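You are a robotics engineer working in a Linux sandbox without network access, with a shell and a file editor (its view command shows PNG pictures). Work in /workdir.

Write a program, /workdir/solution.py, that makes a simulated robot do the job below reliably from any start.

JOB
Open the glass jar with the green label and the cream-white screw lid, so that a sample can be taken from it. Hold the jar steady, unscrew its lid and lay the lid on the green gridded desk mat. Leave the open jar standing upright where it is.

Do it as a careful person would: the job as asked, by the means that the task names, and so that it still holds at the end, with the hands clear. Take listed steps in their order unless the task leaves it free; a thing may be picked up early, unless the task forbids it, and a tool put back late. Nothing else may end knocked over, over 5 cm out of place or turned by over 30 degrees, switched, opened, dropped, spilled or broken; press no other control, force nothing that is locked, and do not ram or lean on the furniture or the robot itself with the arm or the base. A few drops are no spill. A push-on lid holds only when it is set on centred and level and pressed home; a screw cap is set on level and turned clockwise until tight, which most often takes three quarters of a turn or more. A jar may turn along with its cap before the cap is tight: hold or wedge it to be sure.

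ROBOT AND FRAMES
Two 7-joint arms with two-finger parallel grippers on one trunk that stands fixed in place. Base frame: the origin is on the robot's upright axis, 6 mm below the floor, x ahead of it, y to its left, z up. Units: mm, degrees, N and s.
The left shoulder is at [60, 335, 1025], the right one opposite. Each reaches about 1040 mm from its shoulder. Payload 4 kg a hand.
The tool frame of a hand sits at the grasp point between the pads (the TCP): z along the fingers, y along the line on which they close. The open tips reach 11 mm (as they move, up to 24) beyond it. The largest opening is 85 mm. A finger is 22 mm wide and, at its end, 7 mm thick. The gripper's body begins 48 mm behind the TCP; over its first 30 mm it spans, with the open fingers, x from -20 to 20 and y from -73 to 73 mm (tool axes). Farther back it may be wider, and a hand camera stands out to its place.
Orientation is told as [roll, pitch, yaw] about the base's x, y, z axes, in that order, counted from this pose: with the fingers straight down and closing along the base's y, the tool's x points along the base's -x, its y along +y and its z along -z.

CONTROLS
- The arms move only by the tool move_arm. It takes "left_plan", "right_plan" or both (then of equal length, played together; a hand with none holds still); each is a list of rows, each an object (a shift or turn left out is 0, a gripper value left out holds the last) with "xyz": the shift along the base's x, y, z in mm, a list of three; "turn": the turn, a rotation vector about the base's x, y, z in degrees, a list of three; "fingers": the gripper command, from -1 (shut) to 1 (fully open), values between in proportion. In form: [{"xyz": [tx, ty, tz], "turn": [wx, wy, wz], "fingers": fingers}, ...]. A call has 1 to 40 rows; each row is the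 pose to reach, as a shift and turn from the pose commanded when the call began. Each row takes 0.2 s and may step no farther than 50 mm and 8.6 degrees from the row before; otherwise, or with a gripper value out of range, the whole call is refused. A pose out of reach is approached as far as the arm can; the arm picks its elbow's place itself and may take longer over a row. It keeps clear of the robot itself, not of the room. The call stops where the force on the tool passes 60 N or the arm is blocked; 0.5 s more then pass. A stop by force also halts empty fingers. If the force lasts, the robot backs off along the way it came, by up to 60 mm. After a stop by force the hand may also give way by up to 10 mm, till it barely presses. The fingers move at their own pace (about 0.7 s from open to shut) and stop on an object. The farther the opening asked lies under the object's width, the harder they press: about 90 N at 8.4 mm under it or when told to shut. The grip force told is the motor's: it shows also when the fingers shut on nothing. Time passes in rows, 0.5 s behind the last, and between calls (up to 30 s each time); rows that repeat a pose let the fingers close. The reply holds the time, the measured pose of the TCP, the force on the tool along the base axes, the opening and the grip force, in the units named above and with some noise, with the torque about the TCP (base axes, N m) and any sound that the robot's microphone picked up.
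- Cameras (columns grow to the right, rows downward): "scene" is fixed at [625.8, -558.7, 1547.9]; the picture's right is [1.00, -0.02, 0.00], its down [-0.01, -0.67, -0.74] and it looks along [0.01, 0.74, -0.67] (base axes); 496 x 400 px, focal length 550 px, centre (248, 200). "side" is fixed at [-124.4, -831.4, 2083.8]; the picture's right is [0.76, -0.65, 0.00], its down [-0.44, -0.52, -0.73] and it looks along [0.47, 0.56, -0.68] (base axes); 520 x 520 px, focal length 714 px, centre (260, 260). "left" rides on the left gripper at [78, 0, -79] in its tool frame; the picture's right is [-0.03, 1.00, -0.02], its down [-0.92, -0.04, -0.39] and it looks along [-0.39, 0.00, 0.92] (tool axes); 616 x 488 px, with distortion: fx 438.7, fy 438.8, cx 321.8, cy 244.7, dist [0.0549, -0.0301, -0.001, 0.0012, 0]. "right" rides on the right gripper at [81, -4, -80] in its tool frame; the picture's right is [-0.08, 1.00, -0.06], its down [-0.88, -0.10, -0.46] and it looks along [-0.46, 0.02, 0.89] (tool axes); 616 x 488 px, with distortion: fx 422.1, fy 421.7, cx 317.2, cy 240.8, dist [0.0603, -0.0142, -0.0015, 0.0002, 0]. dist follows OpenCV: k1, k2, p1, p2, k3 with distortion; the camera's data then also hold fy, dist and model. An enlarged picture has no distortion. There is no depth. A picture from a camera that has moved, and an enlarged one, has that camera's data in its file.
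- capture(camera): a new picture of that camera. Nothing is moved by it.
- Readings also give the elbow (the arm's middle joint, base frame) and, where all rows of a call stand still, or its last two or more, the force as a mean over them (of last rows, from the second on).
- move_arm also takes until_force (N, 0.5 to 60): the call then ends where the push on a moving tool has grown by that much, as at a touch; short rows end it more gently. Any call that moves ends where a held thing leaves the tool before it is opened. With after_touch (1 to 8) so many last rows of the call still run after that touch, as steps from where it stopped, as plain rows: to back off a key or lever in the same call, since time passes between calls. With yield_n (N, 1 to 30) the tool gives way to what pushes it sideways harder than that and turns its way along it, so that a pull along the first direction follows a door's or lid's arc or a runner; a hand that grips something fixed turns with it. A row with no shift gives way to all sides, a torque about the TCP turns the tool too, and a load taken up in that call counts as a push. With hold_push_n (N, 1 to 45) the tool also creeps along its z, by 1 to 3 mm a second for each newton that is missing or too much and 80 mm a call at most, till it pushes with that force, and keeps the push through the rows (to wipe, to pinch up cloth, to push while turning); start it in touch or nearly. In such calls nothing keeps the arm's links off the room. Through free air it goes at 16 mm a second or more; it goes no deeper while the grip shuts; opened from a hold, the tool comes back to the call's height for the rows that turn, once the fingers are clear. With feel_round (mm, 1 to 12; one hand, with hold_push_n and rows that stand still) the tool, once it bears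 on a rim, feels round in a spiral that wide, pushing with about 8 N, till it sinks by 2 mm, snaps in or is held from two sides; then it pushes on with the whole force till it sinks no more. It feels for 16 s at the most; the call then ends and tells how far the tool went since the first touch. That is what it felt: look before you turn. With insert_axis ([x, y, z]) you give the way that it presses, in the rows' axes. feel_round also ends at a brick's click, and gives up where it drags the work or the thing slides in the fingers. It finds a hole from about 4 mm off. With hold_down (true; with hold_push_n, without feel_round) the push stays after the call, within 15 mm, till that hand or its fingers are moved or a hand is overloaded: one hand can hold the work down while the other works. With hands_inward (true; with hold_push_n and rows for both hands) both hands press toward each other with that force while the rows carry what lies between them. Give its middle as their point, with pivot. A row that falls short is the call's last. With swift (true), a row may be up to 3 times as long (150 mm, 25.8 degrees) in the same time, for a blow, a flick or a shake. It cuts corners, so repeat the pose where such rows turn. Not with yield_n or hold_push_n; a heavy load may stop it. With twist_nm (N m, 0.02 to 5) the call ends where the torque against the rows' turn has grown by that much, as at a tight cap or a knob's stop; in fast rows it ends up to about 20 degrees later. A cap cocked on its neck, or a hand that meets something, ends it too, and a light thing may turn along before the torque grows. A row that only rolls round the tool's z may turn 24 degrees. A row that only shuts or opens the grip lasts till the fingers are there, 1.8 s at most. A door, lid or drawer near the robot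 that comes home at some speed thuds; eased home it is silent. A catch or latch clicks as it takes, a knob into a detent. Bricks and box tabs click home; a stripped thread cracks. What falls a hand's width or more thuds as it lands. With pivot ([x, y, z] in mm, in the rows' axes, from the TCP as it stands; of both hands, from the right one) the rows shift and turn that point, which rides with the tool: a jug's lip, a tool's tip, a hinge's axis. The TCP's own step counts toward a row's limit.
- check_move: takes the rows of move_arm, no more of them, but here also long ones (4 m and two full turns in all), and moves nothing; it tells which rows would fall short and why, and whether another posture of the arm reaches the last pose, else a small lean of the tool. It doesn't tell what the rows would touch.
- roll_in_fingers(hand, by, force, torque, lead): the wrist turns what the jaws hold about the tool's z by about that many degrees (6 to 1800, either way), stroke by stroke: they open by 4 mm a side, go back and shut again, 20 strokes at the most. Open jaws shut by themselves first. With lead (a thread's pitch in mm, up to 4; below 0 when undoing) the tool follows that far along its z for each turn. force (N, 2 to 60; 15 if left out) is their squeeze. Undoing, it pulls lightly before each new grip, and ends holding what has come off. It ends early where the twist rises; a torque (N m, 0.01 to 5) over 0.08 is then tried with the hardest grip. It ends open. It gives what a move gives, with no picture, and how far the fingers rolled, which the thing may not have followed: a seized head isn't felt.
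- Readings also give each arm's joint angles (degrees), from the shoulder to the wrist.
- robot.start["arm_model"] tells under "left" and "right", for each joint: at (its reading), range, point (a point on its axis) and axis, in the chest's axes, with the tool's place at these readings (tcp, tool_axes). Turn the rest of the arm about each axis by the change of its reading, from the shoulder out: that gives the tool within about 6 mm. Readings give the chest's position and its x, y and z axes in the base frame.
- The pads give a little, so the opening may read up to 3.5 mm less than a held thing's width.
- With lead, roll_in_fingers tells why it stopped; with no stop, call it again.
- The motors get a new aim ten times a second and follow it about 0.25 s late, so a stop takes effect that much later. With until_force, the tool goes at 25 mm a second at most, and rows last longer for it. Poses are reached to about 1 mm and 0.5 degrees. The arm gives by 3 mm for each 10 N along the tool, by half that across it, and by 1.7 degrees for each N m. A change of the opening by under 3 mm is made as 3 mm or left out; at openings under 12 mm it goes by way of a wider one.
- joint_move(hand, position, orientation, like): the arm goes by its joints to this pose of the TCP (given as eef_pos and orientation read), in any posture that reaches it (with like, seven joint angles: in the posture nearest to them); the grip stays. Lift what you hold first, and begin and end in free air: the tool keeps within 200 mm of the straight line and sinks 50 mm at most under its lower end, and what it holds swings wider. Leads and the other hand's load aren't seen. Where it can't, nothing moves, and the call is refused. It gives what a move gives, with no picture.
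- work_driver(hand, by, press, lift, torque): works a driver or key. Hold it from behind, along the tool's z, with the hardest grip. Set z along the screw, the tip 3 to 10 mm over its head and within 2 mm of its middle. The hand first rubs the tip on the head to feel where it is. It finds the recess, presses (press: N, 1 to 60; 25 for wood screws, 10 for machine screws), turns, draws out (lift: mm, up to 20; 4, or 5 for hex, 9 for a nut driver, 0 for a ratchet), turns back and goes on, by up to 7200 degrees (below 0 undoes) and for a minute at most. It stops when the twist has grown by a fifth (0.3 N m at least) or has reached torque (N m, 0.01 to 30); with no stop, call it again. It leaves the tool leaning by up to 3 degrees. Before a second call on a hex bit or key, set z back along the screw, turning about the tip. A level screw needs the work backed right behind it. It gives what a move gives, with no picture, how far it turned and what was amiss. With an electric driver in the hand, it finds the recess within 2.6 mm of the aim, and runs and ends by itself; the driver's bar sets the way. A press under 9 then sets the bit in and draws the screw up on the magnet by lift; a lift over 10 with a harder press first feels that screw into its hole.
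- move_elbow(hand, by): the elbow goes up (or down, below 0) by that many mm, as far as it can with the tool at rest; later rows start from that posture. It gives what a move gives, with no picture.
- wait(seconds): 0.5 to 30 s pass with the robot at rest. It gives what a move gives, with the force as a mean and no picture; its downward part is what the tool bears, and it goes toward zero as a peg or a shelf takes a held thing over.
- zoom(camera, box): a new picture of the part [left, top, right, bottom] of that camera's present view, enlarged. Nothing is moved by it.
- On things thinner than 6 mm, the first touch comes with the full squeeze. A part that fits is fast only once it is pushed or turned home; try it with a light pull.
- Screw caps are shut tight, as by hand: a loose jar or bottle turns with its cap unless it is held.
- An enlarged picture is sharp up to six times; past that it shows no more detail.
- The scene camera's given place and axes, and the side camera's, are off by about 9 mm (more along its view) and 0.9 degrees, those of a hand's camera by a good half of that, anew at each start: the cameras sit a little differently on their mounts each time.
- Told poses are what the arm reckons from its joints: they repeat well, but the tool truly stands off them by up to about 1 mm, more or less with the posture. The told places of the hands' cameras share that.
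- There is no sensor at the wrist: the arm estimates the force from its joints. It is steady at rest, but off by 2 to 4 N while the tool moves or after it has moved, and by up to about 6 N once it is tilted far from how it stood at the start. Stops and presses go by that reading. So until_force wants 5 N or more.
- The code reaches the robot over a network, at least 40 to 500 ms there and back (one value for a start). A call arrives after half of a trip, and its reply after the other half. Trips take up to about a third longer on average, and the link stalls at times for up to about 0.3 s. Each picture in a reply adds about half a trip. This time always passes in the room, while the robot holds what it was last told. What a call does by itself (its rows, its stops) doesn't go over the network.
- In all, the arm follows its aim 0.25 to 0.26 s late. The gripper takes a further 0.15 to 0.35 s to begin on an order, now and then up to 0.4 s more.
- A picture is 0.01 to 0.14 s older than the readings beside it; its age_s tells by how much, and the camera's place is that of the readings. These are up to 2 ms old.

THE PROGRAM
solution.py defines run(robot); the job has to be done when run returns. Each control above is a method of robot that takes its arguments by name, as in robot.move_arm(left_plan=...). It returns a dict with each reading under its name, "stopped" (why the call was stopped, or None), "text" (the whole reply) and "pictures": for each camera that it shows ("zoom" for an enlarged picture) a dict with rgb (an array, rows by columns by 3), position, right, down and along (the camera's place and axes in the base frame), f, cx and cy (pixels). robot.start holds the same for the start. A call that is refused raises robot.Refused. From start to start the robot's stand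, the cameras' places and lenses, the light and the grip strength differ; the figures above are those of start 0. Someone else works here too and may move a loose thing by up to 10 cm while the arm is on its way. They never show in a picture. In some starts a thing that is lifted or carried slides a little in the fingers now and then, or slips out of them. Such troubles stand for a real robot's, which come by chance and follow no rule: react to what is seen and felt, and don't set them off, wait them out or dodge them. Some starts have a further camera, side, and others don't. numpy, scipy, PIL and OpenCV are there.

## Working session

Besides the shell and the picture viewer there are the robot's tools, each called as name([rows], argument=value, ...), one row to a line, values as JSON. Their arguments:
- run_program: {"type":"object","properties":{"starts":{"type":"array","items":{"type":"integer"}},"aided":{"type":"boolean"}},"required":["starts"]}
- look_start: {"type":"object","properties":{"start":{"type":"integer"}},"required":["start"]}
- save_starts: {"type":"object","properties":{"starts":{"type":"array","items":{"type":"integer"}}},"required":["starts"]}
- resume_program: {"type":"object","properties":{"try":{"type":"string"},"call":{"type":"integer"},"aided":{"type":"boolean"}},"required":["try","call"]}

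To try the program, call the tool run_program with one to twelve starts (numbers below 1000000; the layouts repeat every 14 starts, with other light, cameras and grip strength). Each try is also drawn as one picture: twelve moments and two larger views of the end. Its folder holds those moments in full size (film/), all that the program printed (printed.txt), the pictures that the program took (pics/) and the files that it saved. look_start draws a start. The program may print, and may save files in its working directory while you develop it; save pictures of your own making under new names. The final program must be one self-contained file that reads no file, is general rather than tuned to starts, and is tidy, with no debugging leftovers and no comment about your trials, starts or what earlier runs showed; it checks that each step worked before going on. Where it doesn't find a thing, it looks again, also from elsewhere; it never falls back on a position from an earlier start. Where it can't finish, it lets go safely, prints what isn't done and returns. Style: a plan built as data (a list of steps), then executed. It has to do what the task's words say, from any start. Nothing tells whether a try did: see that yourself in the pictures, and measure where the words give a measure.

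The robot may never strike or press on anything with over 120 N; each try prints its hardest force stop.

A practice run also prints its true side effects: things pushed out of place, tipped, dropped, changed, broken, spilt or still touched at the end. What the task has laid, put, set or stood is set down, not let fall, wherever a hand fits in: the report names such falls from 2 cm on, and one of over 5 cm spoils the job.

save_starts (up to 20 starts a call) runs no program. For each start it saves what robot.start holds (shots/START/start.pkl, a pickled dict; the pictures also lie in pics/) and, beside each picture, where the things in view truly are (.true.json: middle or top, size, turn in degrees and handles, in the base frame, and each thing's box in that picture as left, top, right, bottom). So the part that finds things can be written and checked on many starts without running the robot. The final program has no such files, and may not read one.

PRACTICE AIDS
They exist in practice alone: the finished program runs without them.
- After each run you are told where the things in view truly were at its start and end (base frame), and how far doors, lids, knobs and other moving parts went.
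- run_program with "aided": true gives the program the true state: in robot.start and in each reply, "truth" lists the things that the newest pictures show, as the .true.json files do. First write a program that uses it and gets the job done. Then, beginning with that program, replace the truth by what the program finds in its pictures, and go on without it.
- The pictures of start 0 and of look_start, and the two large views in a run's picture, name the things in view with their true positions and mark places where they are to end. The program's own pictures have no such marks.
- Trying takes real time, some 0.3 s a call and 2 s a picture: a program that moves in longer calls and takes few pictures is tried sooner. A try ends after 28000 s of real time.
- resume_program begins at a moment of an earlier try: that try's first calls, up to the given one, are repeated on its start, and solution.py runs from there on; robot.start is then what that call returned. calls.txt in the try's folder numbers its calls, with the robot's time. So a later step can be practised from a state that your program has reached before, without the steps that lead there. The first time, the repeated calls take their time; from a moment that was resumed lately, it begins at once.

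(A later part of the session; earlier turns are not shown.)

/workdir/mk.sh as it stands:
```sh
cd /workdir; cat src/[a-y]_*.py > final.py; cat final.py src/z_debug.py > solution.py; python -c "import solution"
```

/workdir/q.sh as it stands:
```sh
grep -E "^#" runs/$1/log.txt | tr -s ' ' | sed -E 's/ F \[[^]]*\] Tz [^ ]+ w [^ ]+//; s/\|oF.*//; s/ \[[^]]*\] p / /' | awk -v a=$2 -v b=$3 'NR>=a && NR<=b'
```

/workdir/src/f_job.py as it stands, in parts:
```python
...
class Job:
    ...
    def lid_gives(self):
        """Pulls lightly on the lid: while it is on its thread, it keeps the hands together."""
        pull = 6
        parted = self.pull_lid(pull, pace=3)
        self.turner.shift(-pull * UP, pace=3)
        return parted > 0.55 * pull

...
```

```bash
cd /workdir && for s in 5199 7321; do grep -B1 -A2 -m1 " 24\.\]" runs/027_start$s/log.txt | tr -s ' ' | sed -E 's/ q \[[^|]*\|oF/ oF/' | cut -c1-260; done
```

```text
#109 156.0 l n1 grip 60 p [836.6 2.2 890.2] F [-1.3 -0.4 -0.3] Tz 0.07 w 62.8/18 oF [ 2.1 -1.3 2. ] ow 74.4 oz 831.1 
#110 159.3 l n13 [ 0. 0. 24.] p [835.5 3.3 890.4] F [ 3. -1.3 -7.3] Tz 0.12 w 62.8/19 oF [-2.8 0.1 3.2] ow 74.4 oz 831.1 
 pull_lid 0.1999999999999318
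#111 161.9 l n9 [ 0. 0. -24.] p [836.8 2.3 890. ] F [-0.1 -0.4 0.2] Tz 0.18 w 62.8/18 oF [-0.5 -0.9 2.7] ow 74.4 oz 831.1 
#103 135.8 l n1 grip 70 p [869.2 45.3 913.4] F [-1.7 0.9 -2.7] Tz 0.13 w 75.1/27 oF [-0.1 -0.3 0.3] ow 84.5 oz 856.6 
#104 139.1 l n13 [ 0. 0. 24.] p [869.1 45.5 913.6] F [ 0.7 0.6 -9.2] Tz 0.07 w 75.1/27 oF [-2.2 0.9 0.7] ow 84.5 oz 856.7 
 pull_lid 0.10000000000002274
#105 142.3 l n9 [ 0. 0. -24.] p [869.3 45.2 913.4] F [-0.2 1.1 -1.8] Tz -0.03 w 75.1/27 oF [ 1.1 -1.9 -0.3] ow 84.5 oz 856.5 
```

```bash
cd /workdir && cat > solution.py <<'EOF'
def run(robot):
    print(' | '.join(l for l in robot.start['text'].splitlines() if not l.startswith(('chest','left_j','right_j','left_el','right_el'))))
EOF
grep -B1 -A2 -m1 " 6\.\]" runs/027_start5199/log.txt | tr -s ' ' | sed -E 's/ q \[[^|]*\|oF/ oF/' | cut -c1-200
```

```text
#67 94.0 l n8 [-1.2 -1.5 0.5] p [836.2 1.1 880.5] F [-1.9 -1.4 0.1] Tz 0.44 w 62.8/84 oF [ 0. -1.7 3.4] ow 74.4 oz 830.9 
#68 95.4 l n3 [0. 0. 6.] p [836.6 1.3 882.2] F [-0.1 -1.3 -8.6] Tz 0.52 w 62.8/83 oF [-2. -1.7 3.7] ow 74.4 oz 832.9 
 pull_lid -0.2999999999999545
#69 96.7 l n3 [ 0. 0. -6.] p [836.9 0.8 880.4] F [-1.5 -0.3 -5. ] Tz 0.5 w 62.8/83 oF [ 0. -2.2 3.7] ow 74.4 oz 830.7 
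```

resume_program(try="027_start5199", call=110, aided=true)

```text
start 5199: the program ran to its end; ended at 159 s after 0 calls; force stops 0; side effects: mayonnaise jar is still touched; mayonnaise jar/cap is still touched; picture: runs/028_start5199/film.png
truly, at the start (base frame, mm): mayonnaise jar middle [841.0, 0.0, 820.0], turned -89.0 degrees; desk thermometer middle [776.0, 210.0, 772.0], turned -89.0 degrees; folded glasses middle [827.0, 226.0, 772.0], turned -84.0 degrees; lid middle [841.0, 0.0, 871.0], turned -89.0 degrees; colour pencil middle [782.0, -345.0, 758.0], turned 173.0 degrees; computer mouse middle [862.0, -125.0, 780.0], turned -19.0 degrees; pocket notebook middle [805.0, 388.0, 775.0], turned -81.0 degrees; pocket notebook middle [804.0, 391.0, 766.0], turned -89.0 degrees; gridded desk mat middle [860.0, -142.0, 754.0], turned -89.0 degrees; colour pencil middle [820.0, -386.0, 758.0], turned 157.0 degrees; pocket notebook middle [804.0, 395.0, 757.0], turned -97.0 degrees; plug charger middle [866.0, -323.0, 766.0], turned -69.0 degrees
truly, at the end (base frame, mm): mayonnaise jar middle [839.0, 1.0, 820.0], turned -88.0 degrees; lid middle [839.0, 1.0, 873.0], turned 66.0 degrees; drawing tablet middle [866.0, -85.0, 760.0], turned -88.0 degrees; computer mouse middle [862.0, -125.0, 780.0], turned -19.0 degrees; gridded desk mat middle [860.0, -142.0, 754.0], turned -89.0 degrees; keyboard space key middle [981.0, 73.0, 883.0], slid to -0.0 (shut 0.0, open 2.0); keyboard n key middle [1004.0, 62.0, 883.0], slid to -0.0 (shut 0.0, open 2.0); keyboard middle [1019.0, -11.0, 876.0], turned -89.0 degrees; keyboard b key middle [1004.0, 79.0, 883.0], slid to -0.0 (shut 0.0, open 2.0); keyboard l key middle [1023.0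, 14.0, 883.0], slid to -0.0 (shut 0.0, open 2.0); keyboard m key middle [1023.0, -4.0, 883.0], slid to -0.0 (shut 0.0, open 2.0); keyboard k key middle [1023.0, 32.0, 883.0], slid to -0.0 (shut 0.0, open 2.0); keyboard v key middle [1003.0, 97.0, 883.0], slid to -0.0 (shut 0.0, open 2.0); keyboard j key middle [1022.0, 50.0, 883.0], slid to -0.0 (shut 0.0, open 2.0); keyboard h key middle [1022.0, 68.0, 883.0], slid to -0.0 (shut 0.0, open 2.0); keyboard c key middle [1003.0, 115.0, 883.0], slid to -0.0 (shut 0.0, open 2.0)
truly, parts that move: keyboard space key slides from 0 (shut) to 2 (open) mm: -0 at the start, -0 to -0 on the way, -0 at the end; keyboard n key slides from 0 (shut) to 2 (open) mm: -0 at the start, -0 to -0 on the way, -0 at the end; keyboard b key slides from 0 (shut) to 2 (open) mm: -0 at the start, -0 to -0 on the way, -0 at the end; keyboard v key slides from 0 (shut) to 2 (open) mm: -0 at the start, -0 to -0 on the way, -0 at the end; keyboard c key slides from 0 (shut) to 2 (open) mm: -0 at the start, -0 to -0 on the way, -0 at the end; keyboard x key slides from 0 (shut) to 2 (open) mm: -0 at the start, -0 to -0 on the way, -0 at the end; keyboard k key slides from 0 (shut) to 2 (open) mm: -0 at the start, -0 to -0 on the way, -0 at the end; keyboard l key slides from 0 (shut) to 2 (open) mm: -0 at the start, -0 to -0 on the way, -0 at the end
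t: 159.3 | left_eef_pos: [835.5, 3.2, 890.2] | left_orientation: [-0.3, 28.9, 141.6] | left_ft_force: [3.0, -1.3, -7.3] | left_wrist_torque: [0.1, -0.22, 0.12] | left_width: 62.8 | left_grip_force: 18.5 | right_eef_pos: [833.9, -8.7, 831.1] | right_orientation: [-0.9, 77.9, -118.6] | right_ft_force: [-2.8, 0.1, 3.2] | right_wrist_torque: [-0.2, 0.08, 0.18] | right_width: 74.4 | right_grip_force: 86.0 | left joints allow a turn about the tool's z of: [330.0, -30.0]
```

```bash
cd /workdir && sed -i 's/return parted > 0.55 \* pull/return parted > pull \/ 2/' src/f_job.py && sh mk.sh && cp final.py solution.py && cp final.py final_v3.py && awk 'length>120' solution.py && sed -n '/def grip_lid/,/# Laying the lid down/p' solution.py
```

```text
    def grip_lid(self, hard):
        """Turning takes the full squeeze, which also tells the lid's width; for carrying, a part of it will do."""
        arm = self.turner
        arm.settle()
        for opening in [0] if hard else [self.lid_width - 3.5, self.lid_width - 7]:
            arm.grip(opening)
            if self.holds_lid() and arm.squeeze > FIRM:
                break
        else:
            raise Failure("the hand did not close on the lid")
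        if hard:
            self.lid_width = arm.opening

    def pull_lid(self, by, **options):
        """Raises the hand with the lid; returns how far it has parted from the hand that holds the jar."""
        before = self.turner.measured()[0] - self.holder.measured()[0]
        self.turner.shift(by * UP, **options)
        return (self.turner.measured()[0] - self.holder.measured()[0] - before)[2]

    def lid_gives(self):
        """Pulls lightly on the lid: while it is on its thread, it keeps the hands together."""
        pull = 6
        parted = self.pull_lid(pull, pace=3)
        self.turner.shift(-pull * UP, pace=3)
        return parted > pull / 2

    def stroke(self, first, last):
        """Swings the lid round its axis from one heading to the other, and the open hand back."""
        arm = self.turner
        limit = {"twist_nm": 1.5} if self.lid_loose else {}   # a loose lid that jams would take the jar along
        self.grip_lid(hard=True)
        self.lid.z += THREAD_PITCH * (last - first) / 360
        arm.move(self.lid_pose(last, TURN_DIP), turn_pace=5, **limit)
        self.lid_loose = self.lid_loose or self.lid_gives()
        arm.grip(self.lid_opening)
        arm.travel(self.lid_pose(first, TURN_DIP), turn_pace=4)

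    def unscrew_lid(self):
        """Turns the lid counter-clockwise, stroke by stroke, until it can be lifted off."""
        arm, dip = self.turner, TURN_DIP
        headings = self.free_headings(dip, 12)
        if len(headings) < 8:
            raise Failure("there is no room to turn the lid")
        first, last = max(headings[0], headings[-1] - 38), headings[-1]
        arm.travel((self.lid.top + 90 * UP - 50 * level(last), tool_axes(last, dip)), self.lid_pose(first, dip, 45))
        if not self.refit_lid():
            raise Failure("the lid is not where it should be")
        arm.grip(self.lid_opening)
        arm.move(self.lid_pose(first, dip, 30), self.lid_pose(first, dip), until_force=GUARD)
        for _ in range(int(900 / (last - first))):
            if not self.holds_jar():
                raise Failure("the jar is slipping from the holding hand")
            if self.lid_loose and self.lift_lid():
                return
            self.stroke(first, last)
        raise Failure("the lid does not come off")

    def lift_lid(self):
        """Takes the loose lid as steeply as the arm can, so that the hand will clear the desk, and lifts it."""
        arm, turning = self.turner, (self.turner.point, self.turner.axes)
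        self.refit_lid()
        for dip in range(60, 19, -2):
            headings = self.free_headings(dip, LIFT + 4)
            if len(headings) >= 3:
                break
        else:
            raise Failure("there is no room to lift the lid")
        pose = self.lid_pose(headings[-3], dip, 2.5)
        arm.move(pose, turn_pace=5)
        arm.raise_elbow()
        self.grip_lid(hard=False)
        if self.pull_lid(LIFT, pace=2, until_force=PULL) > LIFT - 5 or not self.holds_lid():
            self.lid.z += LIFT
            self.lid_lifted = self.holds_lid()
            return True
        arm.move(pose, pace=3)
        arm.grip(self.lid_opening)
        arm.travel(turning)
        return False

    # Laying the lid down
```

run_program(starts=[21005,22409,23812,25202,26600,28004,29407,30813,32201,33603,35006,36408])

```text
start 21005: the program ran to its end; ended at 248 s after 168 calls; force stops 0; side effects: none; picture: runs/029_start21005/film.png
truly, at the start (base frame, mm): mayonnaise jar middle [841.0, 0.0, 820.0], turned -89.0 degrees; colour pencil middle [782.0, -345.0, 758.0], turned 173.0 degrees; lid middle [841.0, 0.0, 871.0], turned -89.0 degrees; computer mouse middle [862.0, -125.0, 780.0], turned -19.0 degrees; colour pencil middle [820.0, -386.0, 758.0], turned 157.0 degrees
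truly, at the end (base frame, mm): mayonnaise jar middle [841.0, 0.0, 820.0], turned -88.0 degrees; computer mouse middle [862.0, -125.0, 780.0], turned -19.0 degrees; drawing tablet middle [866.0, -85.0, 760.0], turned -88.0 degrees; gridded desk mat middle [860.0, -142.0, 754.0], turned -89.0 degrees; lid middle [842.0, 100.0, 763.0], turned -167.0 degrees; desk thermometer middle [776.0, 210.0, 772.0], turned -89.0 degrees; keyboard space key middle [981.0, 73.0, 883.0], slid to -0.0 (shut 0.0, open 2.0); folded glasses middle [827.0, 226.0, 772.0], turned -84.0 degrees; keyboard scan key middle [1035.0, -114.0, 883.0], slid to -0.0 (shut 0.0, open 2.0); keyboard middle [1019.0, -11.0, 876.0], turned -89.0 degrees; keyboard n key middle [1004.0, 62.0, 883.0], slid to -0.0 (shut 0.0, open 2.0); keyboard b key middle [1004.0, 79.0, 883.0], slid to -0.0 (shut 0.0, open 2.0); keyboard m key middle [1023.0, -4.0, 883.0], slid to -0.0 (shut 0.0, open 2.0); keyboard save key middle [1037.0, -171.0, 883.0], slid to -0.0 (shut 0.0, open 2.0); keyboard v key middle [1003.0, 97.0, 883.0], slid to -0.0 (shut 0.0, open 2.0); binder clip middle [901.0, -276.0, 763.0], turned -59.0 degrees
truly, parts that move: desk lamp head turns from -70 (shut) to 15 (open) degrees: -0 at the start, -0 to -0 on the way, -0 at the end; keyboard space key slides from 0 (shut) to 2 (open) mm: -0 at the start, -0 to -0 on the way, -0 at the end; keyboard n key slides from 0 (shut) to 2 (open) mm: -0 at the start, -0 to -0 on the way, -0 at the end; keyboard b key slides from 0 (shut) to 2 (open) mm: -0 at the start, -0 to -0 on the way, -0 at the end; keyboard v key slides from 0 (shut) to 2 (open) mm: -0 at the start, -0 to -0 on the way, -0 at the end; keyboard c key slides from 0 (shut) to 2 (open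) mm: -0 at the start, -0 to -0 on the way, -0 at the end; keyboard k key slides from 0 (shut) to 2 (open) mm: -0 at the start, -0 to -0 on the way, -0 at the end; keyboard l key slides from 0 (shut) to 2 (open) mm: -0 at the start, -0 to -0 on the way, -0 at the end
Done: the jar stands open and its lid lies on the mat.

start 22409: the program ran to its end; ended at 787 s after 498 calls; force stops 0; side effects: none; picture: runs/029_start22409/film.png
truly, at the start (base frame, mm): mayonnaise jar middle [808.0, 19.0, 836.0], turned -84.0 degrees; colour pencil middle [780.0, -344.0, 770.0], turned 178.0 degrees; lid middle [808.0, 19.0, 891.0], turned -84.0 degrees; computer mouse middle [841.0, -115.0, 794.0], turned -14.0 degrees; desk thermometer middle [722.0, 230.0, 783.0], turned -84.0 degrees; gridded desk mat middle [840.0, -124.0, 766.0], turned -84.0 degrees; colour pencil middle [821.0, -382.0, 770.0], turned 162.0 degrees
truly, at the end (base frame, mm): mayonnaise jar middle [787.0, -14.0, 836.0], turned -88.0 degrees; lid middle [783.0, -18.0, 900.0], turned -146.0 degrees; computer mouse middle [842.0, -115.0, 794.0], turned -13.0 degrees; drawing tablet middle [841.0, -70.0, 772.0], turned -83.0 degrees; gridded desk mat middle [840.0, -124.0, 766.0], turned -84.0 degrees; keyboard space key middle [945.0, 108.0, 900.0], slid to -0.0 (shut 0.0, open 2.0); desk thermometer middle [722.0, 230.0, 783.0], turned -84.0 degrees; folded glasses middle [772.0, 251.0, 786.0], turned -79.0 degrees; keyboard n key middle [970.0, 98.0, 900.0], slid to -0.0 (shut 0.0, open 2.0); keyboard b key middle [968.0, 116.0, 900.0], slid to -0.0 (shut 0.0, open 2.0); keyboard v key middle [965.0, 135.0, 900.0], slid to -0.0 (shut 0.0, open 2.0); keyboard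 c key middle [963.0, 153.0, 900.0], slid to -0.0 (shut 0.0, open 2.0); keyboard x key middle [961.0, 171.0, 900.0], slid to -0.0 (shut 0.0, open 2.0); keyboard w key middle [959.0, 190.0, 900.0], slid to -0.0 (shut 0.0, open 2.0); keyboard scan key middle [1018.0, -80.0, 900.0], slid to -0.0 (shut 0.0, open 2.0); keyboard h key middle [987.0, 106.0, 900.0], slid to -0.0 (shut 0.0, open 2.0)
truly, parts that move: desk lamp head turns from -70 (shut) to 15 (open) degrees: -0 at the start, -0 to -0 on the way, -0 at the end; keyboard space key slides from 0 (shut) to 2 (open) mm: -0 at the start, -0 to -0 on the way, -0 at the end; keyboard n key slides from 0 (shut) to 2 (open) mm: -0 at the start, -0 to -0 on the way, -0 at the end; keyboard v key slides from 0 (shut) to 2 (open) mm: -0 at the start, -0 to -0 on the way, -0 at the end; keyboard j key slides from 0 (shut) to 2 (open) mm: -0 at the start, -0 to -0 on the way, -0 at the end; keyboard k key slides from 0 (shut) to 2 (open) mm: -0 at the start, -0 to -0 on the way, -0 at the end; keyboard l key slides from 0 (shut) to 2 (open) mm: -0 at the start, -0 to -0 on the way, -0 at the end; keyboard g key slides from 0 (shut) to 2 (open) mm: -0 at the start, -0 to -0 on the way, -0 at the end
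Could not lay the lid on the mat: the left hand could not get to its place.
Could not lay the lid on the mat: the left hand could not get to its place.
Could not lay the lid on the mat: the left hand could not get to its place.
Could not lay the lid on the mat: the left hand could not get to its place.
Could not lay the lid on the mat: the lid lies out of reach.
Could not lay the lid on the mat: the lid lies out of reach.
Could not lay the lid on the mat: the lid lies out of reach.
Not done: lay the lid on the mat; see that the jar stands in its place.

start 23812: the program ran to its end; ended at 246 s after 154 calls; force stops 0; side effects: none; picture: runs/029_start23812/film.png
truly, at the start (base frame, mm): mayonnaise jar middle [794.0, 10.0, 905.0], turned -85.0 degrees; desk thermometer middle [707.0, 237.0, 847.0], turned -85.0 degrees; lid middle [794.0, 10.0, 968.0], turned -32.0 degrees; folded glasses middle [769.0, 261.0, 845.0], turned -80.0 degrees
truly, at the end (base frame, mm): mayonnaise jar middle [793.0, 10.0, 905.0], turned -85.0 degrees; computer mouse middle [827.0, -133.0, 858.0], turned -15.0 degrees; drawing tablet middle [828.0, -83.0, 833.0], turned -84.0 degrees; lid middle [772.0, 135.0, 837.0], turned 164.0 degrees; gridded desk mat middle [825.0, -144.0, 827.0], turned -85.0 degrees; desk thermometer middle [707.0, 237.0, 847.0], turned -85.0 degrees; keyboard space key middle [942.0, 101.0, 970.0], slid to -0.0 (shut 0.0, open 3.0); keyboard n key middle [969.0, 90.0, 970.0], slid to -0.0 (shut 0.0, open 3.0); keyboard b key middle [967.0, 110.0, 970.0], slid to -0.0 (shut 0.0, open 3.0); folded glasses middle [769.0, 261.0, 845.0], turned -80.0 degrees; keyboard v key middle [965.0, 130.0, 970.0], slid to -0.0 (shut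 0.0, open 3.0); keyboard middle [990.0, 12.0, 961.0], turned -85.0 degrees; keyboard c key middle [963.0, 149.0, 970.0], slid to -0.0 (shut 0.0, open 3.0); keyboard scan key middle [1016.0, -101.0, 970.0], slid to -0.0 (shut 0.0, open 3.0); keyboard m key middle [995.0, 19.0, 970.0], slid to -0.0 (shut 0.0, open 3.0); keyboard x key middle [961.0, 169.0, 970.0], slid to -0.0 (shut 0.0, open 3.0)
truly, parts that move: desk lamp head turns from -70 (shut) to 15 (open) degrees: -0 at the start, -0 to -0 on the way, -0 at the end; keyboard space key slides from 0 (shut) to 3 (open) mm: -0 at the start, -0 to -0 on the way, -0 at the end; keyboard n key slides from 0 (shut) to 3 (open) mm: -0 at the start, -0 to -0 on the way, -0 at the end; keyboard b key slides from 0 (shut) to 3 (open) mm: -0 at the start, -0 to -0 on the way, -0 at the end; keyboard v key slides from 0 (shut) to 3 (open) mm: -0 at the start, -0 to -0 on the way, -0 at the end; keyboard c key slides from 0 (shut) to 3 (open) mm: -0 at the start, -0 to -0 on the way, -0 at the end; keyboard x key slides from 0 (shut) to 3 (open) mm: -0 at the start, -0 to -0 on the way, -0 at the end; keyboard k key slides from 0 (shut) to 3 (open) mm: -0 at the start, -0 to -0 on the way, -0 at the end
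Done: the jar stands open and its lid lies on the mat.

start 25202: the program ran to its end; ended at 268 s after 168 calls; force stops 0; side effects: none; picture: runs/029_start25202/film.png
truly, at the start (base frame, mm): mayonnaise jar middle [700.0, -15.0, 804.0], turned -93.0 degrees; desk lamp head middle [673.0, -387.0, 1231.0], turned to -0.0 degrees (shut -70.0, open 15.0); colour pencil middle [615.0, -353.0, 735.0], turned 169.0 degrees; desk lamp upper arm middle [646.0, -526.0, 1151.0], turned to -0.1 degrees (shut -30.0, open 30.0); colour pencil middle [647.0, -396.0, 735.0], turned 153.0 degrees; plug charger middle [697.0, -339.0, 743.0], turned -73.0 degrees; desk lamp lower arm middle [642.0, -586.0, 967.0], turned to -0.0 degrees (shut -35.0, open 10.0); lid middle [700.0, -15.0, 862.0], turned -93.0 degrees; computer mouse middle [710.0, -146.0, 759.0], turned -23.0 degrees; binder clip middle [737.0, -285.0, 740.0], turned -63.0 degrees; desk lamp push switch middle [626.0, -488.0, 753.0], slid to -0.0 (shut 0.0, open 2.0); gridded desk mat middle [707.0, -156.0, 731.0], turned -93.0 degrees; drawing tablet middle [717.0, -103.0, 736.0], turned -92.0 degrees; crumpled tissue middle [721.0, -438.0, 742.0], its own corners [[742.0, -439.0, 738.0], [784.0, -426.0, 744.0], [664.0, -464.0, 730.0], [665.0, -407.0, 736.0]], 27% lying open; desk lamp middle [646.0, -520.0, 769.0], turned -93.0 degrees; desk thermometer middle [650.0, 213.0, 750.0], turned -91.0 degrees
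truly, at the end (base frame, mm): mayonnaise jar middle [701.0, -15.0, 804.0], turned -95.0 degrees; computer mouse middle [710.0, -146.0, 759.0], turned -23.0 degrees; drawing tablet middle [717.0, -103.0, 736.0], turned -92.0 degrees; gridded desk mat middle [707.0, -156.0, 731.0], turned -93.0 degrees; lid middle [696.0, 93.0, 741.0], turned -165.0 degrees; keyboard scan key middle [882.0, -143.0, 859.0], slid to -0.0 (shut 0.0, open 2.0); keyboard space key middle [844.0, 47.0, 859.0], slid to -0.0 (shut 0.0, open 2.0); desk thermometer middle [650.0, 213.0, 750.0], turned -91.0 degrees; keyboard save key middle [879.0, -199.0, 859.0], slid to -0.0 (shut 0.0, open 2.0); keyboard middle [874.0, -39.0, 851.0], turned -93.0 degrees; binder clip middle [737.0, -285.0, 740.0], turned -63.0 degrees; keyboard m key middle [879.0, -33.0, 859.0], slid to -0.0 (shut 0.0, open 2.0); keyboard enter key middle [893.0, -74.0, 859.0], slid to -0.0 (shut 0.0, open 2.0); folded glasses middle [704.0, 210.0, 750.0], turned -88.0 degrees; keyboard l key middle [880.0, -15.0, 859.0], slid to -0.0 (shut 0.0, open 2.0); plug charger middle [697.0, -339.0, 743.0], turned -73.0 degrees
truly, parts that move: desk lamp head turns from -70 (shut) to 15 (open) degrees: -0 at the start, -0 to -0 on the way, -0 at the end; desk lamp upper arm turns from -30 (shut) to 30 (open) degrees: -0.1 at the start, -0.1 to -0.1 on the way, -0.1 at the end; desk lamp lower arm turns from -35 (shut) to 10 (open) degrees: -0 at the start, -0 to -0 on the way, -0 at the end; desk lamp push switch slides from 0 (shut) to 2 (open) mm: -0 at the start, -0 to -0 on the way, -0 at the end; keyboard space key slides from 0 (shut) to 2 (open) mm: -0 at the start, -0 to -0 on the way, -0 at the end; keyboard w key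 slides from 0 (shut) to 2 (open) mm: -0 at the start, -0 to -0 on the way, -0 at the end; keyboard x key slides from 0 (shut) to 2 (open) mm: -0 at the start, -0 to -0 on the way, -0 at the end; keyboard c key slides from 0 (shut) to 2 (open) mm: -0 at the start, -0 to -0 on the way, -0 at the end
Done: the jar stands open and its lid lies on the mat.

start 26600: the program ran to its end; ended at 234 s after 163 calls; force stops 0; side effects: none; picture: runs/029_start26600/film.png
truly, at the start (base frame, mm): mayonnaise jar middle [859.0, -45.0, 836.0], turned -49.0 degrees; key case middle [654.0, 345.0, 1194.0], turned -49.0 degrees; pocket notebook middle [575.0, 232.0, 788.0], turned -41.0 degrees; pocket notebook middle [573.0, 235.0, 778.0], turned -49.0 degrees; pocket notebook middle [570.0, 238.0, 769.0], turned -57.0 degrees; desk thermometer middle [672.0, 64.0, 786.0], turned -39.0 degrees; folded glasses middle [699.0, 121.0, 783.0], turned -44.0 degrees; coiled headphone lead middle [738.0, 418.0, 1146.0], turned -49.0 degrees; crumpled tissue middle [698.0, 271.0, 792.0], its own corners [[651.0, 327.0, 797.0], [671.0, 303.0, 772.0], [735.0, 216.0, 785.0], [708.0, 210.0, 816.0]], 27% lying open; lid middle [859.0, -45.0, 892.0], turned -49.0 degrees; coiled phone lead middle [713.0, 236.0, 774.0], turned -49.0 degrees
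truly, at the end (base frame, mm): mayonnaise jar middle [859.0, -46.0, 836.0], turned -49.0 degrees; keyboard space key middle [919.0, 104.0, 897.0], slid to -0.0 (shut 0.0, open 2.0); desk thermometer middle [672.0, 64.0, 786.0], turned -39.0 degrees; lid middle [786.0, 38.0, 775.0], turned -124.0 degrees; keyboard x key middle [896.0, 164.0, 897.0], slid to -0.0 (shut 0.0, open 2.0); keyboard c key middle [908.0, 151.0, 897.0], slid to -0.0 (shut 0.0, open 2.0); keyboard w key middle [884.0, 178.0, 897.0], slid to -0.0 (shut 0.0, open 2.0); keyboard v key middle [920.0, 137.0, 897.0], slid to -0.0 (shut 0.0, open 2.0); keyboard b key middle [933.0, 123.0, 897.0], slid to -0.0 (shut 0.0, open 2.0); folded glasses middle [699.0, 121.0, 783.0], turned -44.0 degrees; keyboard n key middle [945.0, 110.0, 897.0], slid to -0.0 (shut 0.0, open 2.0); keyboard s key middle [906.0, 181.0, 897.0], slid to -0.0 (shut 0.0, open 2.0); keyboard d key middle [918.0, 167.0, 897.0], slid to -0.0 (shut 0.0, open 2.0); keyboard q key middle [894.0, 194.0, 897.0], slid to -0.0 (shut 0.0, open 2.0); keyboard f key middle [930.0, 153.0, 897.0], slid to -0.0 (shut 0.0, open 2.0); pin box lid middle [803.0, 194.0, 826.0], turned -34.0 degrees
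truly, parts that move: keyboard w key slides from 0 (shut) to 2 (open) mm: -0 at the start, -0 to -0 on the way, -0 at the end; keyboard x key slides from 0 (shut) to 2 (open) mm: -0 at the start, -0 to -0 on the way, -0 at the end; keyboard q key slides from 0 (shut) to 2 (open) mm: -0 at the start, -0 to -0 on the way, -0 at the end; keyboard space key slides from 0 (shut) to 2 (open) mm: -0 at the start, -0 to -0 on the way, -0 at the end; keyboard c key slides from 0 (shut) to 2 (open) mm: -0 at the start, -0 to -0 on the way, -0 at the end; keyboard v key slides from 0 (shut) to 2 (open) mm: -0 at the start, -0 to -0 on the way, -0 at the end; keyboard b key slides from 0 (shut) to 2 (open) mm: -0 at the start, -0 to -0 on the way, -0 at the end; keyboard n key slides from 0 (shut) to 2 (open) mm: -0 at the start, -0 to -0 on the way, -0 at the end
Done: the jar stands open and its lid lies on the mat.

start 28004: the program ran to its end; ended at 234 s after 170 calls; force stops 0; side effects: none; picture: runs/029_start28004/film.png
truly, at the start (base frame, mm): mayonnaise jar middle [859.0, -83.0, 836.0], turned -49.0 degrees; key case middle [657.0, 310.0, 1194.0], turned -49.0 degrees; pocket notebook middle [577.0, 197.0, 783.0], turned -41.0 degrees; pocket notebook middle [574.0, 200.0, 775.0], turned -49.0 degrees; pocket notebook middle [572.0, 203.0, 767.0], turned -57.0 degrees; coiled headphone lead middle [741.0, 383.0, 1146.0], turned -49.0 degrees; desk thermometer middle [670.0, 40.0, 784.0], turned -49.0 degrees; folded glasses middle [700.0, 85.0, 784.0], turned -44.0 degrees; cord sample ring middle [553.0, 346.0, 1507.0], turned -49.0 degrees
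truly, at the end (base frame, mm): mayonnaise jar middle [858.0, -82.0, 836.0], turned -49.0 degrees; keyboard space key middle [921.0, 66.0, 896.0], slid to -0.0 (shut 0.0, open 2.0); lid middle [778.0, 2.0, 774.0], turned -126.0 degrees; pin box lid middle [786.0, 135.0, 827.0], turned -38.0 degrees; keyboard x key middle [898.0, 127.0, 896.0], slid to -0.0 (shut 0.0, open 2.0); keyboard c key middle [910.0, 113.0, 896.0], slid to -0.0 (shut 0.0, open 2.0); keyboard w key middle [886.0, 141.0, 896.0], slid to -0.0 (shut 0.0, open 2.0); desk thermometer middle [670.0, 40.0, 784.0], turned -49.0 degrees; keyboard v key middle [922.0, 99.0, 896.0], slid to -0.0 (shut 0.0, open 2.0); keyboard b key middle [934.0, 86.0, 896.0], slid to -0.0 (shut 0.0, open 2.0); folded glasses middle [700.0, 85.0, 784.0], turned -44.0 degrees; keyboard n key middle [946.0, 72.0, 896.0], slid to -0.0 (shut 0.0, open 2.0); keyboard s key middle [908.0, 143.0, 896.0], slid to -0.0 (shut 0.0, open 2.0); keyboard d key middle [920.0, 129.0, 896.0], slid to -0.0 (shut 0.0, open 2.0); keyboard q key middle [896.0, 157.0, 896.0], slid to -0.0 (shut 0.0, open 2.0); keyboard f key middle [932.0, 116.0, 896.0], slid to -0.0 (shut 0.0, open 2.0)
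truly, parts that move: keyboard w key slides from 0 (shut) to 2 (open) mm: -0 at the start, -0 to -0 on the way, -0 at the end; keyboard space key slides from 0 (shut) to 2 (open) mm: -0 at the start, -0 to -0 on the way, -0 at the end; keyboard x key slides from 0 (shut) to 2 (open) mm: -0 at the start, -0 to -0 on the way, -0 at the end; keyboard c key slides from 0 (shut) to 2 (open) mm: -0 at the start, -0 to -0 on the way, -0 at the end; keyboard v key slides from 0 (shut) to 2 (open) mm: -0 at the start, -0 to -0 on the way, -0 at the end; keyboard b key slides from 0 (shut) to 2 (open) mm: -0 at the start, -0 to -0 on the way, -0 at the end; keyboard n key slides from 0 (shut) to 2 (open) mm: -0 at the start, -0 to -0 on the way, -0 at the end; keyboard d key slides from 0 (shut) to 2 (open) mm: -0 at the start, -0 to -0 on the way, -0 at the end
Done: the jar stands open and its lid lies on the mat.

start 29407: the program ran to its end; ended at 257 s after 199 calls; force stops 1, the hardest at 60 N; side effects: none; picture: runs/029_start29407/film.png
truly, at the start (base frame, mm): mayonnaise jar middle [881.0, 109.0, 904.0], turned -41.0 degrees; key case middle [606.0, 505.0, 1288.0], turned -41.0 degrees
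truly, at the end (base frame, mm): mayonnaise jar middle [882.0, 110.0, 904.0], turned -41.0 degrees; keyboard space key middle [926.0, 280.0, 965.0], slid to -0.0 (shut 0.0, open 3.0); lid middle [801.0, 185.0, 832.0], turned -119.0 degrees; desk thermometer middle [672.0, 196.0, 841.0], turned -29.0 degrees; keyboard c key middle [908.0, 329.0, 965.0], slid to -0.0 (shut 0.0, open 3.0); keyboard x key middle [893.0, 342.0, 965.0], slid to -0.0 (shut 0.0, open 3.0); keyboard v key middle [923.0, 316.0, 965.0], slid to -0.0 (shut 0.0, open 3.0); keyboard w key middle [878.0, 355.0, 965.0], slid to -0.0 (shut 0.0, open 3.0); keyboard b key middle [938.0, 303.0, 965.0], slid to -0.0 (shut 0.0, open 3.0); keyboard n key middle [953.0, 289.0, 965.0], slid to -0.0 (shut 0.0, open 3.0); folded glasses middle [685.0, 268.0, 841.0], turned -36.0 degrees; pin box lid middle [780.0, 352.0, 889.0], turned -41.0 degrees; keyboard d key middle [916.0, 348.0, 965.0], slid to -0.0 (shut 0.0, open 3.0); keyboard f key middle [931.0, 335.0, 965.0], slid to -0.0 (shut 0.0, open 3.0); keyboard s key middle [902.0, 361.0, 965.0], slid to -0.0 (shut 0.0, open 3.0); keyboard g key middle [946.0, 322.0, 965.0], slid to -0.0 (shut 0.0, open 3.0)
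truly, parts that move: keyboard w key slides from 0 (shut) to 3 (open) mm: -0 at the start, -0 to -0 on the way, -0 at the end; keyboard space key slides from 0 (shut) to 3 (open) mm: -0 at the start, -0 to -0 on the way, -0 at the end; keyboard c key slides from 0 (shut) to 3 (open) mm: -0 at the start, -0 to -0 on the way, -0 at the end; keyboard v key slides from 0 (shut) to 3 (open) mm: -0 at the start, -0 to -0 on the way, -0 at the end; keyboard x key slides from 0 (shut) to 3 (open) mm: -0 at the start, -0 to -0 on the way, -0 at the end; keyboard b key slides from 0 (shut) to 3 (open) mm: -0 at the start, -0 to -0 on the way, -0 at the end; keyboard n key slides from 0 (shut) to 3 (open) mm: -0 at the start, -0 to -0 on the way, -0 at the end; keyboard f key slides from 0 (shut) to 3 (open) mm: -0 at the start, -0 to -0 on the way, -0 at the end
Done: the jar stands open and its lid lies on the mat.

start 30813: the program ran to its end; ended at 240 s after 177 calls; force stops 0; side effects: none; picture: runs/029_start30813/film.png
truly, at the start (base frame, mm): mayonnaise jar middle [871.0, 43.0, 843.0], turned -42.0 degrees; key case middle [621.0, 411.0, 1203.0], turned -42.0 degrees; pocket notebook middle [555.0, 288.0, 790.0], turned -34.0 degrees; pocket notebook middle [552.0, 291.0, 782.0], turned -42.0 degrees; pocket notebook middle [549.0, 294.0, 774.0], turned -50.0 degrees; coiled headphone lead middle [696.0, 494.0, 1155.0], turned -42.0 degrees; desk thermometer middle [649.0, 153.0, 791.0], turned -47.0 degrees; crumpled tissue middle [683.0, 341.0, 795.0], its own corners [[618.0, 372.0, 810.0], [634.0, 374.0, 774.0], [738.0, 296.0, 791.0], [730.0, 295.0, 822.0]], 28% lying open; folded glasses middle [691.0, 191.0, 789.0], turned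 -37.0 degrees; coiled phone lead middle [692.0, 308.0, 782.0], turned -42.0 degrees; pin box lid middle [780.0, 268.0, 830.0], turned -42.0 degrees; felt pen middle [722.0, 478.0, 855.0], turned -5.0 degrees; felt pen middle [746.0, 473.0, 876.0], turned -5.0 degrees; pin box middle [780.0, 268.0, 803.0], turned -42.0 degrees; felt pen middle [724.0, 504.0, 861.0], turned -4.0 degrees; felt pen middle [775.0, 472.0, 862.0], turned -4.0 degrees
truly, at the end (base frame, mm): mayonnaise jar middle [874.0, 48.0, 843.0], turned -49.0 degrees; keyboard space key middle [914.0, 200.0, 904.0], slid to -0.0 (shut 0.0, open 2.0); keyboard x key middle [884.0, 258.0, 904.0], slid to -0.0 (shut 0.0, open 2.0); keyboard c key middle [898.0, 245.0, 904.0], slid to -0.0 (shut 0.0, open 2.0); keyboard w key middle [870.0, 270.0, 904.0], slid to -0.0 (shut 0.0, open 2.0); keyboard v key middle [911.0, 233.0, 904.0], slid to -0.0 (shut 0.0, open 2.0); lid middle [805.0, 131.0, 781.0], turned -128.0 degrees; keyboard b key middle [925.0, 221.0, 904.0], slid to -0.0 (shut 0.0, open 2.0); keyboard n key middle [939.0, 208.0, 904.0], slid to -0.0 (shut 0.0, open 2.0); desk thermometer middle [649.0, 153.0, 791.0], turned -47.0 degrees; folded glasses middle [691.0, 191.0, 789.0], turned -37.0 degrees; pin box lid middle [780.0, 268.0, 830.0], turned -42.0 degrees; keyboard d key middle [906.0, 263.0, 904.0], slid to -0.0 (shut 0.0, open 2.0); keyboard s key middle [892.0, 275.0, 904.0], slid to -0.0 (shut 0.0, open 2.0); keyboard f key middle [919.0, 251.0, 904.0], slid to -0.0 (shut 0.0, open 2.0); keyboard q key middle [878.0, 288.0, 904.0], slid to -0.0 (shut 0.0, open 2.0)
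truly, parts that move: keyboard w key slides from 0 (shut) to 2 (open) mm: -0 at the start, -0 to -0 on the way, -0 at the end; keyboard x key slides from 0 (shut) to 2 (open) mm: -0 at the start, -0 to -0 on the way, -0 at the end; keyboard q key slides from 0 (shut) to 2 (open) mm: -0 at the start, -0 to -0 on the way, -0 at the end; keyboard space key slides from 0 (shut) to 2 (open) mm: -0 at the start, -0 to -0 on the way, -0 at the end; keyboard c key slides from 0 (shut) to 2 (open) mm: -0 at the start, -0 to -0 on the way, -0 at the end; keyboard v key slides from 0 (shut) to 2 (open) mm: -0 at the start, -0 to -0 on the way, -0 at the end; keyboard b key slides from 0 (shut) to 2 (open) mm: -0 at the start, -0 to -0 on the way, -0 at the end; keyboard n key slides from 0 (shut) to 2 (open) mm: -0 at the start, -0 to -0 on the way, -0 at the end
Done: the jar stands open and its lid lies on the mat.

start 32201: the program ran to its end; ended at 263 s after 172 calls; force stops 0; side effects: none; picture: runs/029_start32201/film.png
truly, at the start (base frame, mm): mayonnaise jar middle [767.0, -4.0, 792.0], turned -52.0 degrees; pocket notebook middle [509.0, 277.0, 745.0], turned -44.0 degrees; pocket notebook middle [507.0, 280.0, 737.0], turned -52.0 degrees; pocket notebook middle [505.0, 282.0, 729.0], turned -60.0 degrees; desk thermometer middle [592.0, 122.0, 746.0], turned -52.0 degrees; coiled headphone lead middle [675.0, 447.0, 1092.0], turned -52.0 degrees; folded glasses middle [623.0, 164.0, 745.0], turned -47.0 degrees; crumpled tissue middle [593.0, 310.0, 748.0], its own corners [[568.0, 357.0, 734.0], [613.0, 343.0, 728.0], [566.0, 253.0, 759.0], [547.0, 300.0, 746.0]], 33% lying open; pin box lid middle [718.0, 222.0, 786.0],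 turned -52.0 degrees; felt pen middle [669.0, 406.0, 826.0], turned -50.0 degrees; coiled phone lead middle [642.0, 273.0, 735.0], turned -52.0 degrees; felt pen middle [687.0, 387.0, 815.0], turned -49.0 degrees; felt pen middle [693.0, 396.0, 818.0], turned -41.0 degrees; felt pen middle [654.0, 426.0, 808.0], turned -50.0 degrees; keyboard w key middle [803.0, 209.0, 853.0], slid to -0.0 (shut 0.0, open 2.0); pin box middle [718.0, 222.0, 758.0], turned -52.0 degrees
truly, at the end (base frame, mm): mayonnaise jar middle [767.0, -4.0, 792.0], turned -51.0 degrees; keyboard space key middle [833.0, 136.0, 853.0], slid to -0.0 (shut 0.0, open 2.0); desk thermometer middle [592.0, 122.0, 746.0], turned -52.0 degrees; lid middle [697.0, 81.0, 735.0], turned -118.0 degrees; folded glasses middle [623.0, 164.0, 745.0], turned -47.0 degrees; keyboard x key middle [814.0, 195.0, 853.0], slid to -0.0 (shut 0.0, open 2.0); keyboard c key middle [825.0, 182.0, 853.0], slid to -0.0 (shut 0.0, open 2.0); keyboard w key middle [803.0, 209.0, 853.0], slid to -0.0 (shut 0.0, open 2.0); keyboard v key middle [836.0, 168.0, 853.0], slid to -0.0 (shut 0.0, open 2.0); keyboard b key middle [847.0, 154.0, 853.0], slid to -0.0 (shut 0.0, open 2.0); pin box lid middle [718.0, 222.0, 786.0], turned -52.0 degrees; keyboard n key middle [858.0, 140.0, 853.0], slid to -0.0 (shut 0.0, open 2.0); keyboard s key middle [824.0, 210.0, 853.0], slid to -0.0 (shut 0.0, open 2.0); keyboard d key middle [835.0, 197.0, 853.0], slid to -0.0 (shut 0.0, open 2.0); keyboard q key middle [813.0, 224.0, 853.0], slid to -0.0 (shut 0.0, open 2.0); keyboard f key middle [846.0, 183.0, 853.0], slid to -0.0 (shut 0.0, open 2.0)
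truly, parts that move: keyboard w key slides from 0 (shut) to 2 (open) mm: -0 at the start, -0 to -0 on the way, -0 at the end; keyboard x key slides from 0 (shut) to 2 (open) mm: -0 at the start, -0 to -0 on the way, -0 at the end; keyboard q key slides from 0 (shut) to 2 (open) mm: -0 at the start, -0 to -0 on the way, -0 at the end; keyboard c key slides from 0 (shut) to 2 (open) mm: -0 at the start, -0 to -0 on the way, -0 at the end; keyboard s key slides from 0 (shut) to 2 (open) mm: -0 at the start, -0 to -0 on the way, -0 at the end; keyboard space key slides from 0 (shut) to 2 (open) mm: -0 at the start, -0 to -0 on the way, -0 at the end; keyboard v key slides from 0 (shut) to 2 (open) mm: -0 at the start, -0 to -0 on the way, -0 at the end; keyboard a key slides from 0 (shut) to 2 (open) mm: -0 at the start, -0 to -0 on the way, -0 at the end
Done: the jar stands open and its lid lies on the mat.

start 33603: the program ran to its end; ended at 270 s after 172 calls; force stops 0; side effects: none; picture: runs/029_start33603/film.png
truly, at the start (base frame, mm): mayonnaise jar middle [903.0, -14.0, 819.0], turned -49.0 degrees; key case middle [700.0, 375.0, 1176.0], turned -49.0 degrees; pocket notebook middle [623.0, 272.0, 771.0], turned -36.0 degrees; pocket notebook middle [620.0, 275.0, 762.0], turned -44.0 degrees; pocket notebook middle [618.0, 278.0, 753.0], turned -52.0 degrees; coiled headphone lead middle [783.0, 447.0, 1129.0], turned -49.0 degrees; desk thermometer middle [699.0, 118.0, 770.0], turned -36.0 degrees; crumpled tissue middle [754.0, 309.0, 776.0], its own corners [[685.0, 338.0, 786.0], [705.0, 341.0, 754.0], [818.0, 277.0, 765.0], [792.0, 251.0, 792.0]], 30% lying open; felt pen middle [778.0, 418.0, 853.0], turned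 -63.0 degrees; folded glasses middle [744.0, 151.0, 768.0], turned -44.0 degrees; felt pen middle [793.0, 393.0, 840.0], turned -62.0 degrees; coiled phone lead middle [758.0, 266.0, 760.0], turned -49.0 degrees; felt pen middle [770.0, 439.0, 832.0], turned -63.0 degrees; felt pen middle [802.0, 400.0, 844.0], turned -54.0 degrees; pin box lid middle [840.0, 216.0, 814.0], turned -49.0 degrees; felt pen middle [793.0, 452.0, 836.0], turned -62.0 degrees
truly, at the end (base frame, mm): mayonnaise jar middle [904.0, -14.0, 819.0], turned -49.0 degrees; keyboard space key middle [963.0, 134.0, 881.0], slid to -0.0 (shut 0.0, open 2.0); lid middle [830.0, 61.0, 760.0], turned -138.0 degrees; desk thermometer middle [699.0, 118.0, 770.0], turned -36.0 degrees; keyboard x key middle [941.0, 195.0, 881.0], slid to -0.0 (shut 0.0, open 2.0); keyboard c key middle [953.0, 181.0, 881.0], slid to -0.0 (shut 0.0, open 2.0); keyboard w key middle [929.0, 208.0, 881.0], slid to -0.0 (shut 0.0, open 2.0); folded glasses middle [744.0, 151.0, 768.0], turned -44.0 degrees; keyboard v key middle [965.0, 167.0, 881.0], slid to -0.0 (shut 0.0, open 2.0); keyboard b key middle [977.0, 154.0, 881.0], slid to -0.0 (shut 0.0, open 2.0); pin box lid middle [840.0, 216.0, 814.0], turned -49.0 degrees; keyboard n key middle [989.0, 140.0, 881.0], slid to -0.0 (shut 0.0, open 2.0); keyboard d key middle [962.0, 197.0, 881.0], slid to -0.0 (shut 0.0, open 2.0); keyboard s key middle [950.0, 211.0, 881.0], slid to -0.0 (shut 0.0, open 2.0); keyboard f key middle [974.0, 184.0, 881.0], slid to -0.0 (shut 0.0, open 2.0); keyboard q key middle [938.0, 224.0, 881.0], slid to -0.0 (shut 0.0, open 2.0)
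truly, parts that move: keyboard space key slides from 0 (shut) to 2 (open) mm: -0 at the start, -0 to -0 on the way, -0 at the end; keyboard v key slides from 0 (shut) to 2 (open) mm: -0 at the start, -0 to -0 on the way, -0 at the end; keyboard c key slides from 0 (shut) to 2 (open) mm: -0 at the start, -0 to -0 on the way, -0 at the end; keyboard b key slides from 0 (shut) to 2 (open) mm: -0 at the start, -0 to -0 on the way, -0 at the end; keyboard x key slides from 0 (shut) to 2 (open) mm: -0 at the start, -0 to -0 on the way, -0 at the end; keyboard n key slides from 0 (shut) to 2 (open) mm: -0 at the start, -0 to -0 on the way, -0 at the end; keyboard w key slides from 0 (shut) to 2 (open) mm: -0 at the start, -0 to -0 on the way, -0 at the end; keyboard f key slides from 0 (shut) to 2 (open) mm: -0 at the start, -0 to -0 on the way, -0 at the end
Done: the jar stands open and its lid lies on the mat.

start 35006: the program ran to its end; ended at 265 s after 161 calls; force stops 0; side effects: none; picture: runs/029_start35006/film.png
truly, at the start (base frame, mm): mayonnaise jar middle [896.0, 12.0, 799.0], turned -48.0 degrees; key case middle [696.0, 388.0, 1143.0], turned -48.0 degrees; pocket notebook middle [620.0, 278.0, 751.0], turned -40.0 degrees; pocket notebook middle [618.0, 281.0, 742.0], turned -48.0 degrees; pocket notebook middle [615.0, 283.0, 733.0], turned -56.0 degrees; coiled headphone lead middle [775.0, 459.0, 1098.0], turned -48.0 degrees; crumpled tissue middle [742.0, 311.0, 752.0], its own corners [[688.0, 357.0, 762.0], [713.0, 339.0, 730.0], [778.0, 257.0, 749.0], [774.0, 260.0, 779.0]], 27% lying open; desk thermometer middle [713.0, 128.0, 748.0], turned -48.0 degrees; folded glasses middle [740.0, 172.0, 749.0], turned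 -43.0 degrees; coiled phone lead middle [753.0, 283.0, 739.0], turned -48.0 degrees; felt pen middle [811.0, 454.0, 832.0], turned -75.0 degrees; felt pen middle [820.0, 429.0, 820.0], turned -75.0 degrees; pin box lid middle [847.0, 249.0, 787.0], turned -49.0 degrees; felt pen middle [830.0, 434.0, 824.0], turned -66.0 degrees
truly, at the end (base frame, mm): mayonnaise jar middle [895.0, 13.0, 799.0], turned -46.0 degrees; keyboard space key middle [953.0, 157.0, 857.0], slid to -0.0 (shut 0.0, open 2.0); desk thermometer middle [713.0, 128.0, 748.0], turned -48.0 degrees; lid middle [836.0, 88.0, 739.0], turned -106.0 degrees; folded glasses middle [740.0, 172.0, 749.0], turned -43.0 degrees; keyboard x key middle [931.0, 215.0, 857.0], slid to -0.0 (shut 0.0, open 2.0); keyboard c key middle [942.0, 202.0, 857.0], slid to -0.0 (shut 0.0, open 2.0); keyboard w key middle [919.0, 228.0, 857.0], slid to -0.0 (shut 0.0, open 2.0); keyboard v key middle [954.0, 189.0, 857.0], slid to -0.0 (shut 0.0, open 2.0); keyboard b key middle [966.0, 176.0, 857.0], slid to -0.0 (shut 0.0, open 2.0); keyboard n key middle [978.0, 163.0, 857.0], slid to -0.0 (shut 0.0, open 2.0); keyboard s key middle [940.0, 231.0, 857.0], slid to -0.0 (shut 0.0, open 2.0); keyboard d key middle [952.0, 218.0, 857.0], slid to -0.0 (shut 0.0, open 2.0); keyboard q key middle [928.0, 244.0, 857.0], slid to -0.0 (shut 0.0, open 2.0); keyboard f key middle [963.0, 205.0, 857.0], slid to -0.0 (shut 0.0, open 2.0); keyboard g key middle [975.0, 192.0, 857.0], slid to -0.0 (shut 0.0, open 2.0)
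truly, parts that move: keyboard space key slides from 0 (shut) to 2 (open) mm: -0 at the start, -0 to -0 on the way, -0 at the end; keyboard c key slides from 0 (shut) to 2 (open) mm: -0 at the start, -0 to -0 on the way, -0 at the end; keyboard x key slides from 0 (shut) to 2 (open) mm: -0 at the start, -0 to -0 on the way, -0 at the end; keyboard v key slides from 0 (shut) to 2 (open) mm: -0 at the start, -0 to -0 on the way, -0 at the end; keyboard w key slides from 0 (shut) to 2 (open) mm: -0 at the start, -0 to -0 on the way, -0 at the end; keyboard b key slides from 0 (shut) to 2 (open) mm: -0 at the start, -0 to -0 on the way, -0 at the end; keyboard n key slides from 0 (shut) to 2 (open) mm: -0 at the start, -0 to -0 on the way, -0 at the end; keyboard d key slides from 0 (shut) to 2 (open) mm: -0 at the start, -0 to -0 on the way, -0 at the end
Done: the jar stands open and its lid lies on the mat.

start 36408: the program ran to its end; ended at 263 s after 183 calls; force stops 0; side effects: none; picture: runs/029_start36408/film.png
truly, at the start (base frame, mm): mayonnaise jar middle [881.0, 26.0, 822.0], turned -45.0 degrees; key case middle [655.0, 405.0, 1182.0], turned -45.0 degrees; pocket notebook middle [583.0, 288.0, 774.0], turned -37.0 degrees; pocket notebook middle [580.0, 291.0, 766.0], turned -45.0 degrees; pocket notebook middle [577.0, 293.0, 757.0], turned -53.0 degrees; coiled headphone lead middle [734.0, 482.0, 1135.0], turned -45.0 degrees; desk thermometer middle [677.0, 137.0, 772.0], turned -52.0 degrees
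truly, at the end (base frame, mm): mayonnaise jar middle [880.0, 26.0, 822.0], turned -45.0 degrees; keyboard space key middle [933.0, 179.0, 886.0], slid to -0.0 (shut 0.0, open 2.0); lid middle [808.0, 98.0, 764.0], turned -125.0 degrees; desk thermometer middle [677.0, 137.0, 772.0], turned -52.0 degrees; keyboard x key middle [907.0, 238.0, 886.0], slid to -0.0 (shut 0.0, open 2.0); keyboard c key middle [919.0, 225.0, 886.0], slid to -0.0 (shut 0.0, open 2.0); keyboard w key middle [894.0, 251.0, 886.0], slid to -0.0 (shut 0.0, open 2.0); keyboard v key middle [932.0, 212.0, 886.0], slid to -0.0 (shut 0.0, open 2.0); folded glasses middle [712.0, 184.0, 771.0], turned -40.0 degrees; keyboard b key middle [945.0, 199.0, 886.0], slid to -0.0 (shut 0.0, open 2.0); pin box lid middle [804.0, 254.0, 815.0], turned -45.0 degrees; keyboard n key middle [958.0, 186.0, 886.0], slid to -0.0 (shut 0.0, open 2.0); keyboard d key middle [928.0, 242.0, 886.0], slid to -0.0 (shut 0.0, open 2.0); keyboard s key middle [915.0, 255.0, 886.0], slid to -0.0 (shut 0.0, open 2.0); keyboard f key middle [941.0, 229.0, 886.0], slid to -0.0 (shut 0.0, open 2.0); keyboard q key middle [903.0, 268.0, 886.0], slid to -0.0 (shut 0.0, open 2.0)
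truly, parts that move: keyboard w key slides from 0 (shut) to 2 (open) mm: -0 at the start, -0 to -0 on the way, -0 at the end; keyboard space key slides from 0 (shut) to 2 (open) mm: -0 at the start, -0 to -0 on the way, -0 at the end; keyboard c key slides from 0 (shut) to 2 (open) mm: -0 at the start, -0 to -0 on the way, -0 at the end; keyboard v key slides from 0 (shut) to 2 (open) mm: -0 at the start, -0 to -0 on the way, -0 at the end; keyboard x key slides from 0 (shut) to 2 (open) mm: -0 at the start, -0 to -0 on the way, -0 at the end; keyboard b key slides from 0 (shut) to 2 (open) mm: -0 at the start, -0 to -0 on the way, -0 at the end; keyboard n key slides from 0 (shut) to 2 (open) mm: -0 at the start, -0 to -0 on the way, -0 at the end; keyboard f key slides from 0 (shut) to 2 (open) mm: -0 at the start, -0 to -0 on the way, -0 at the end
Done: the jar stands open and its lid lies on the mat.
```

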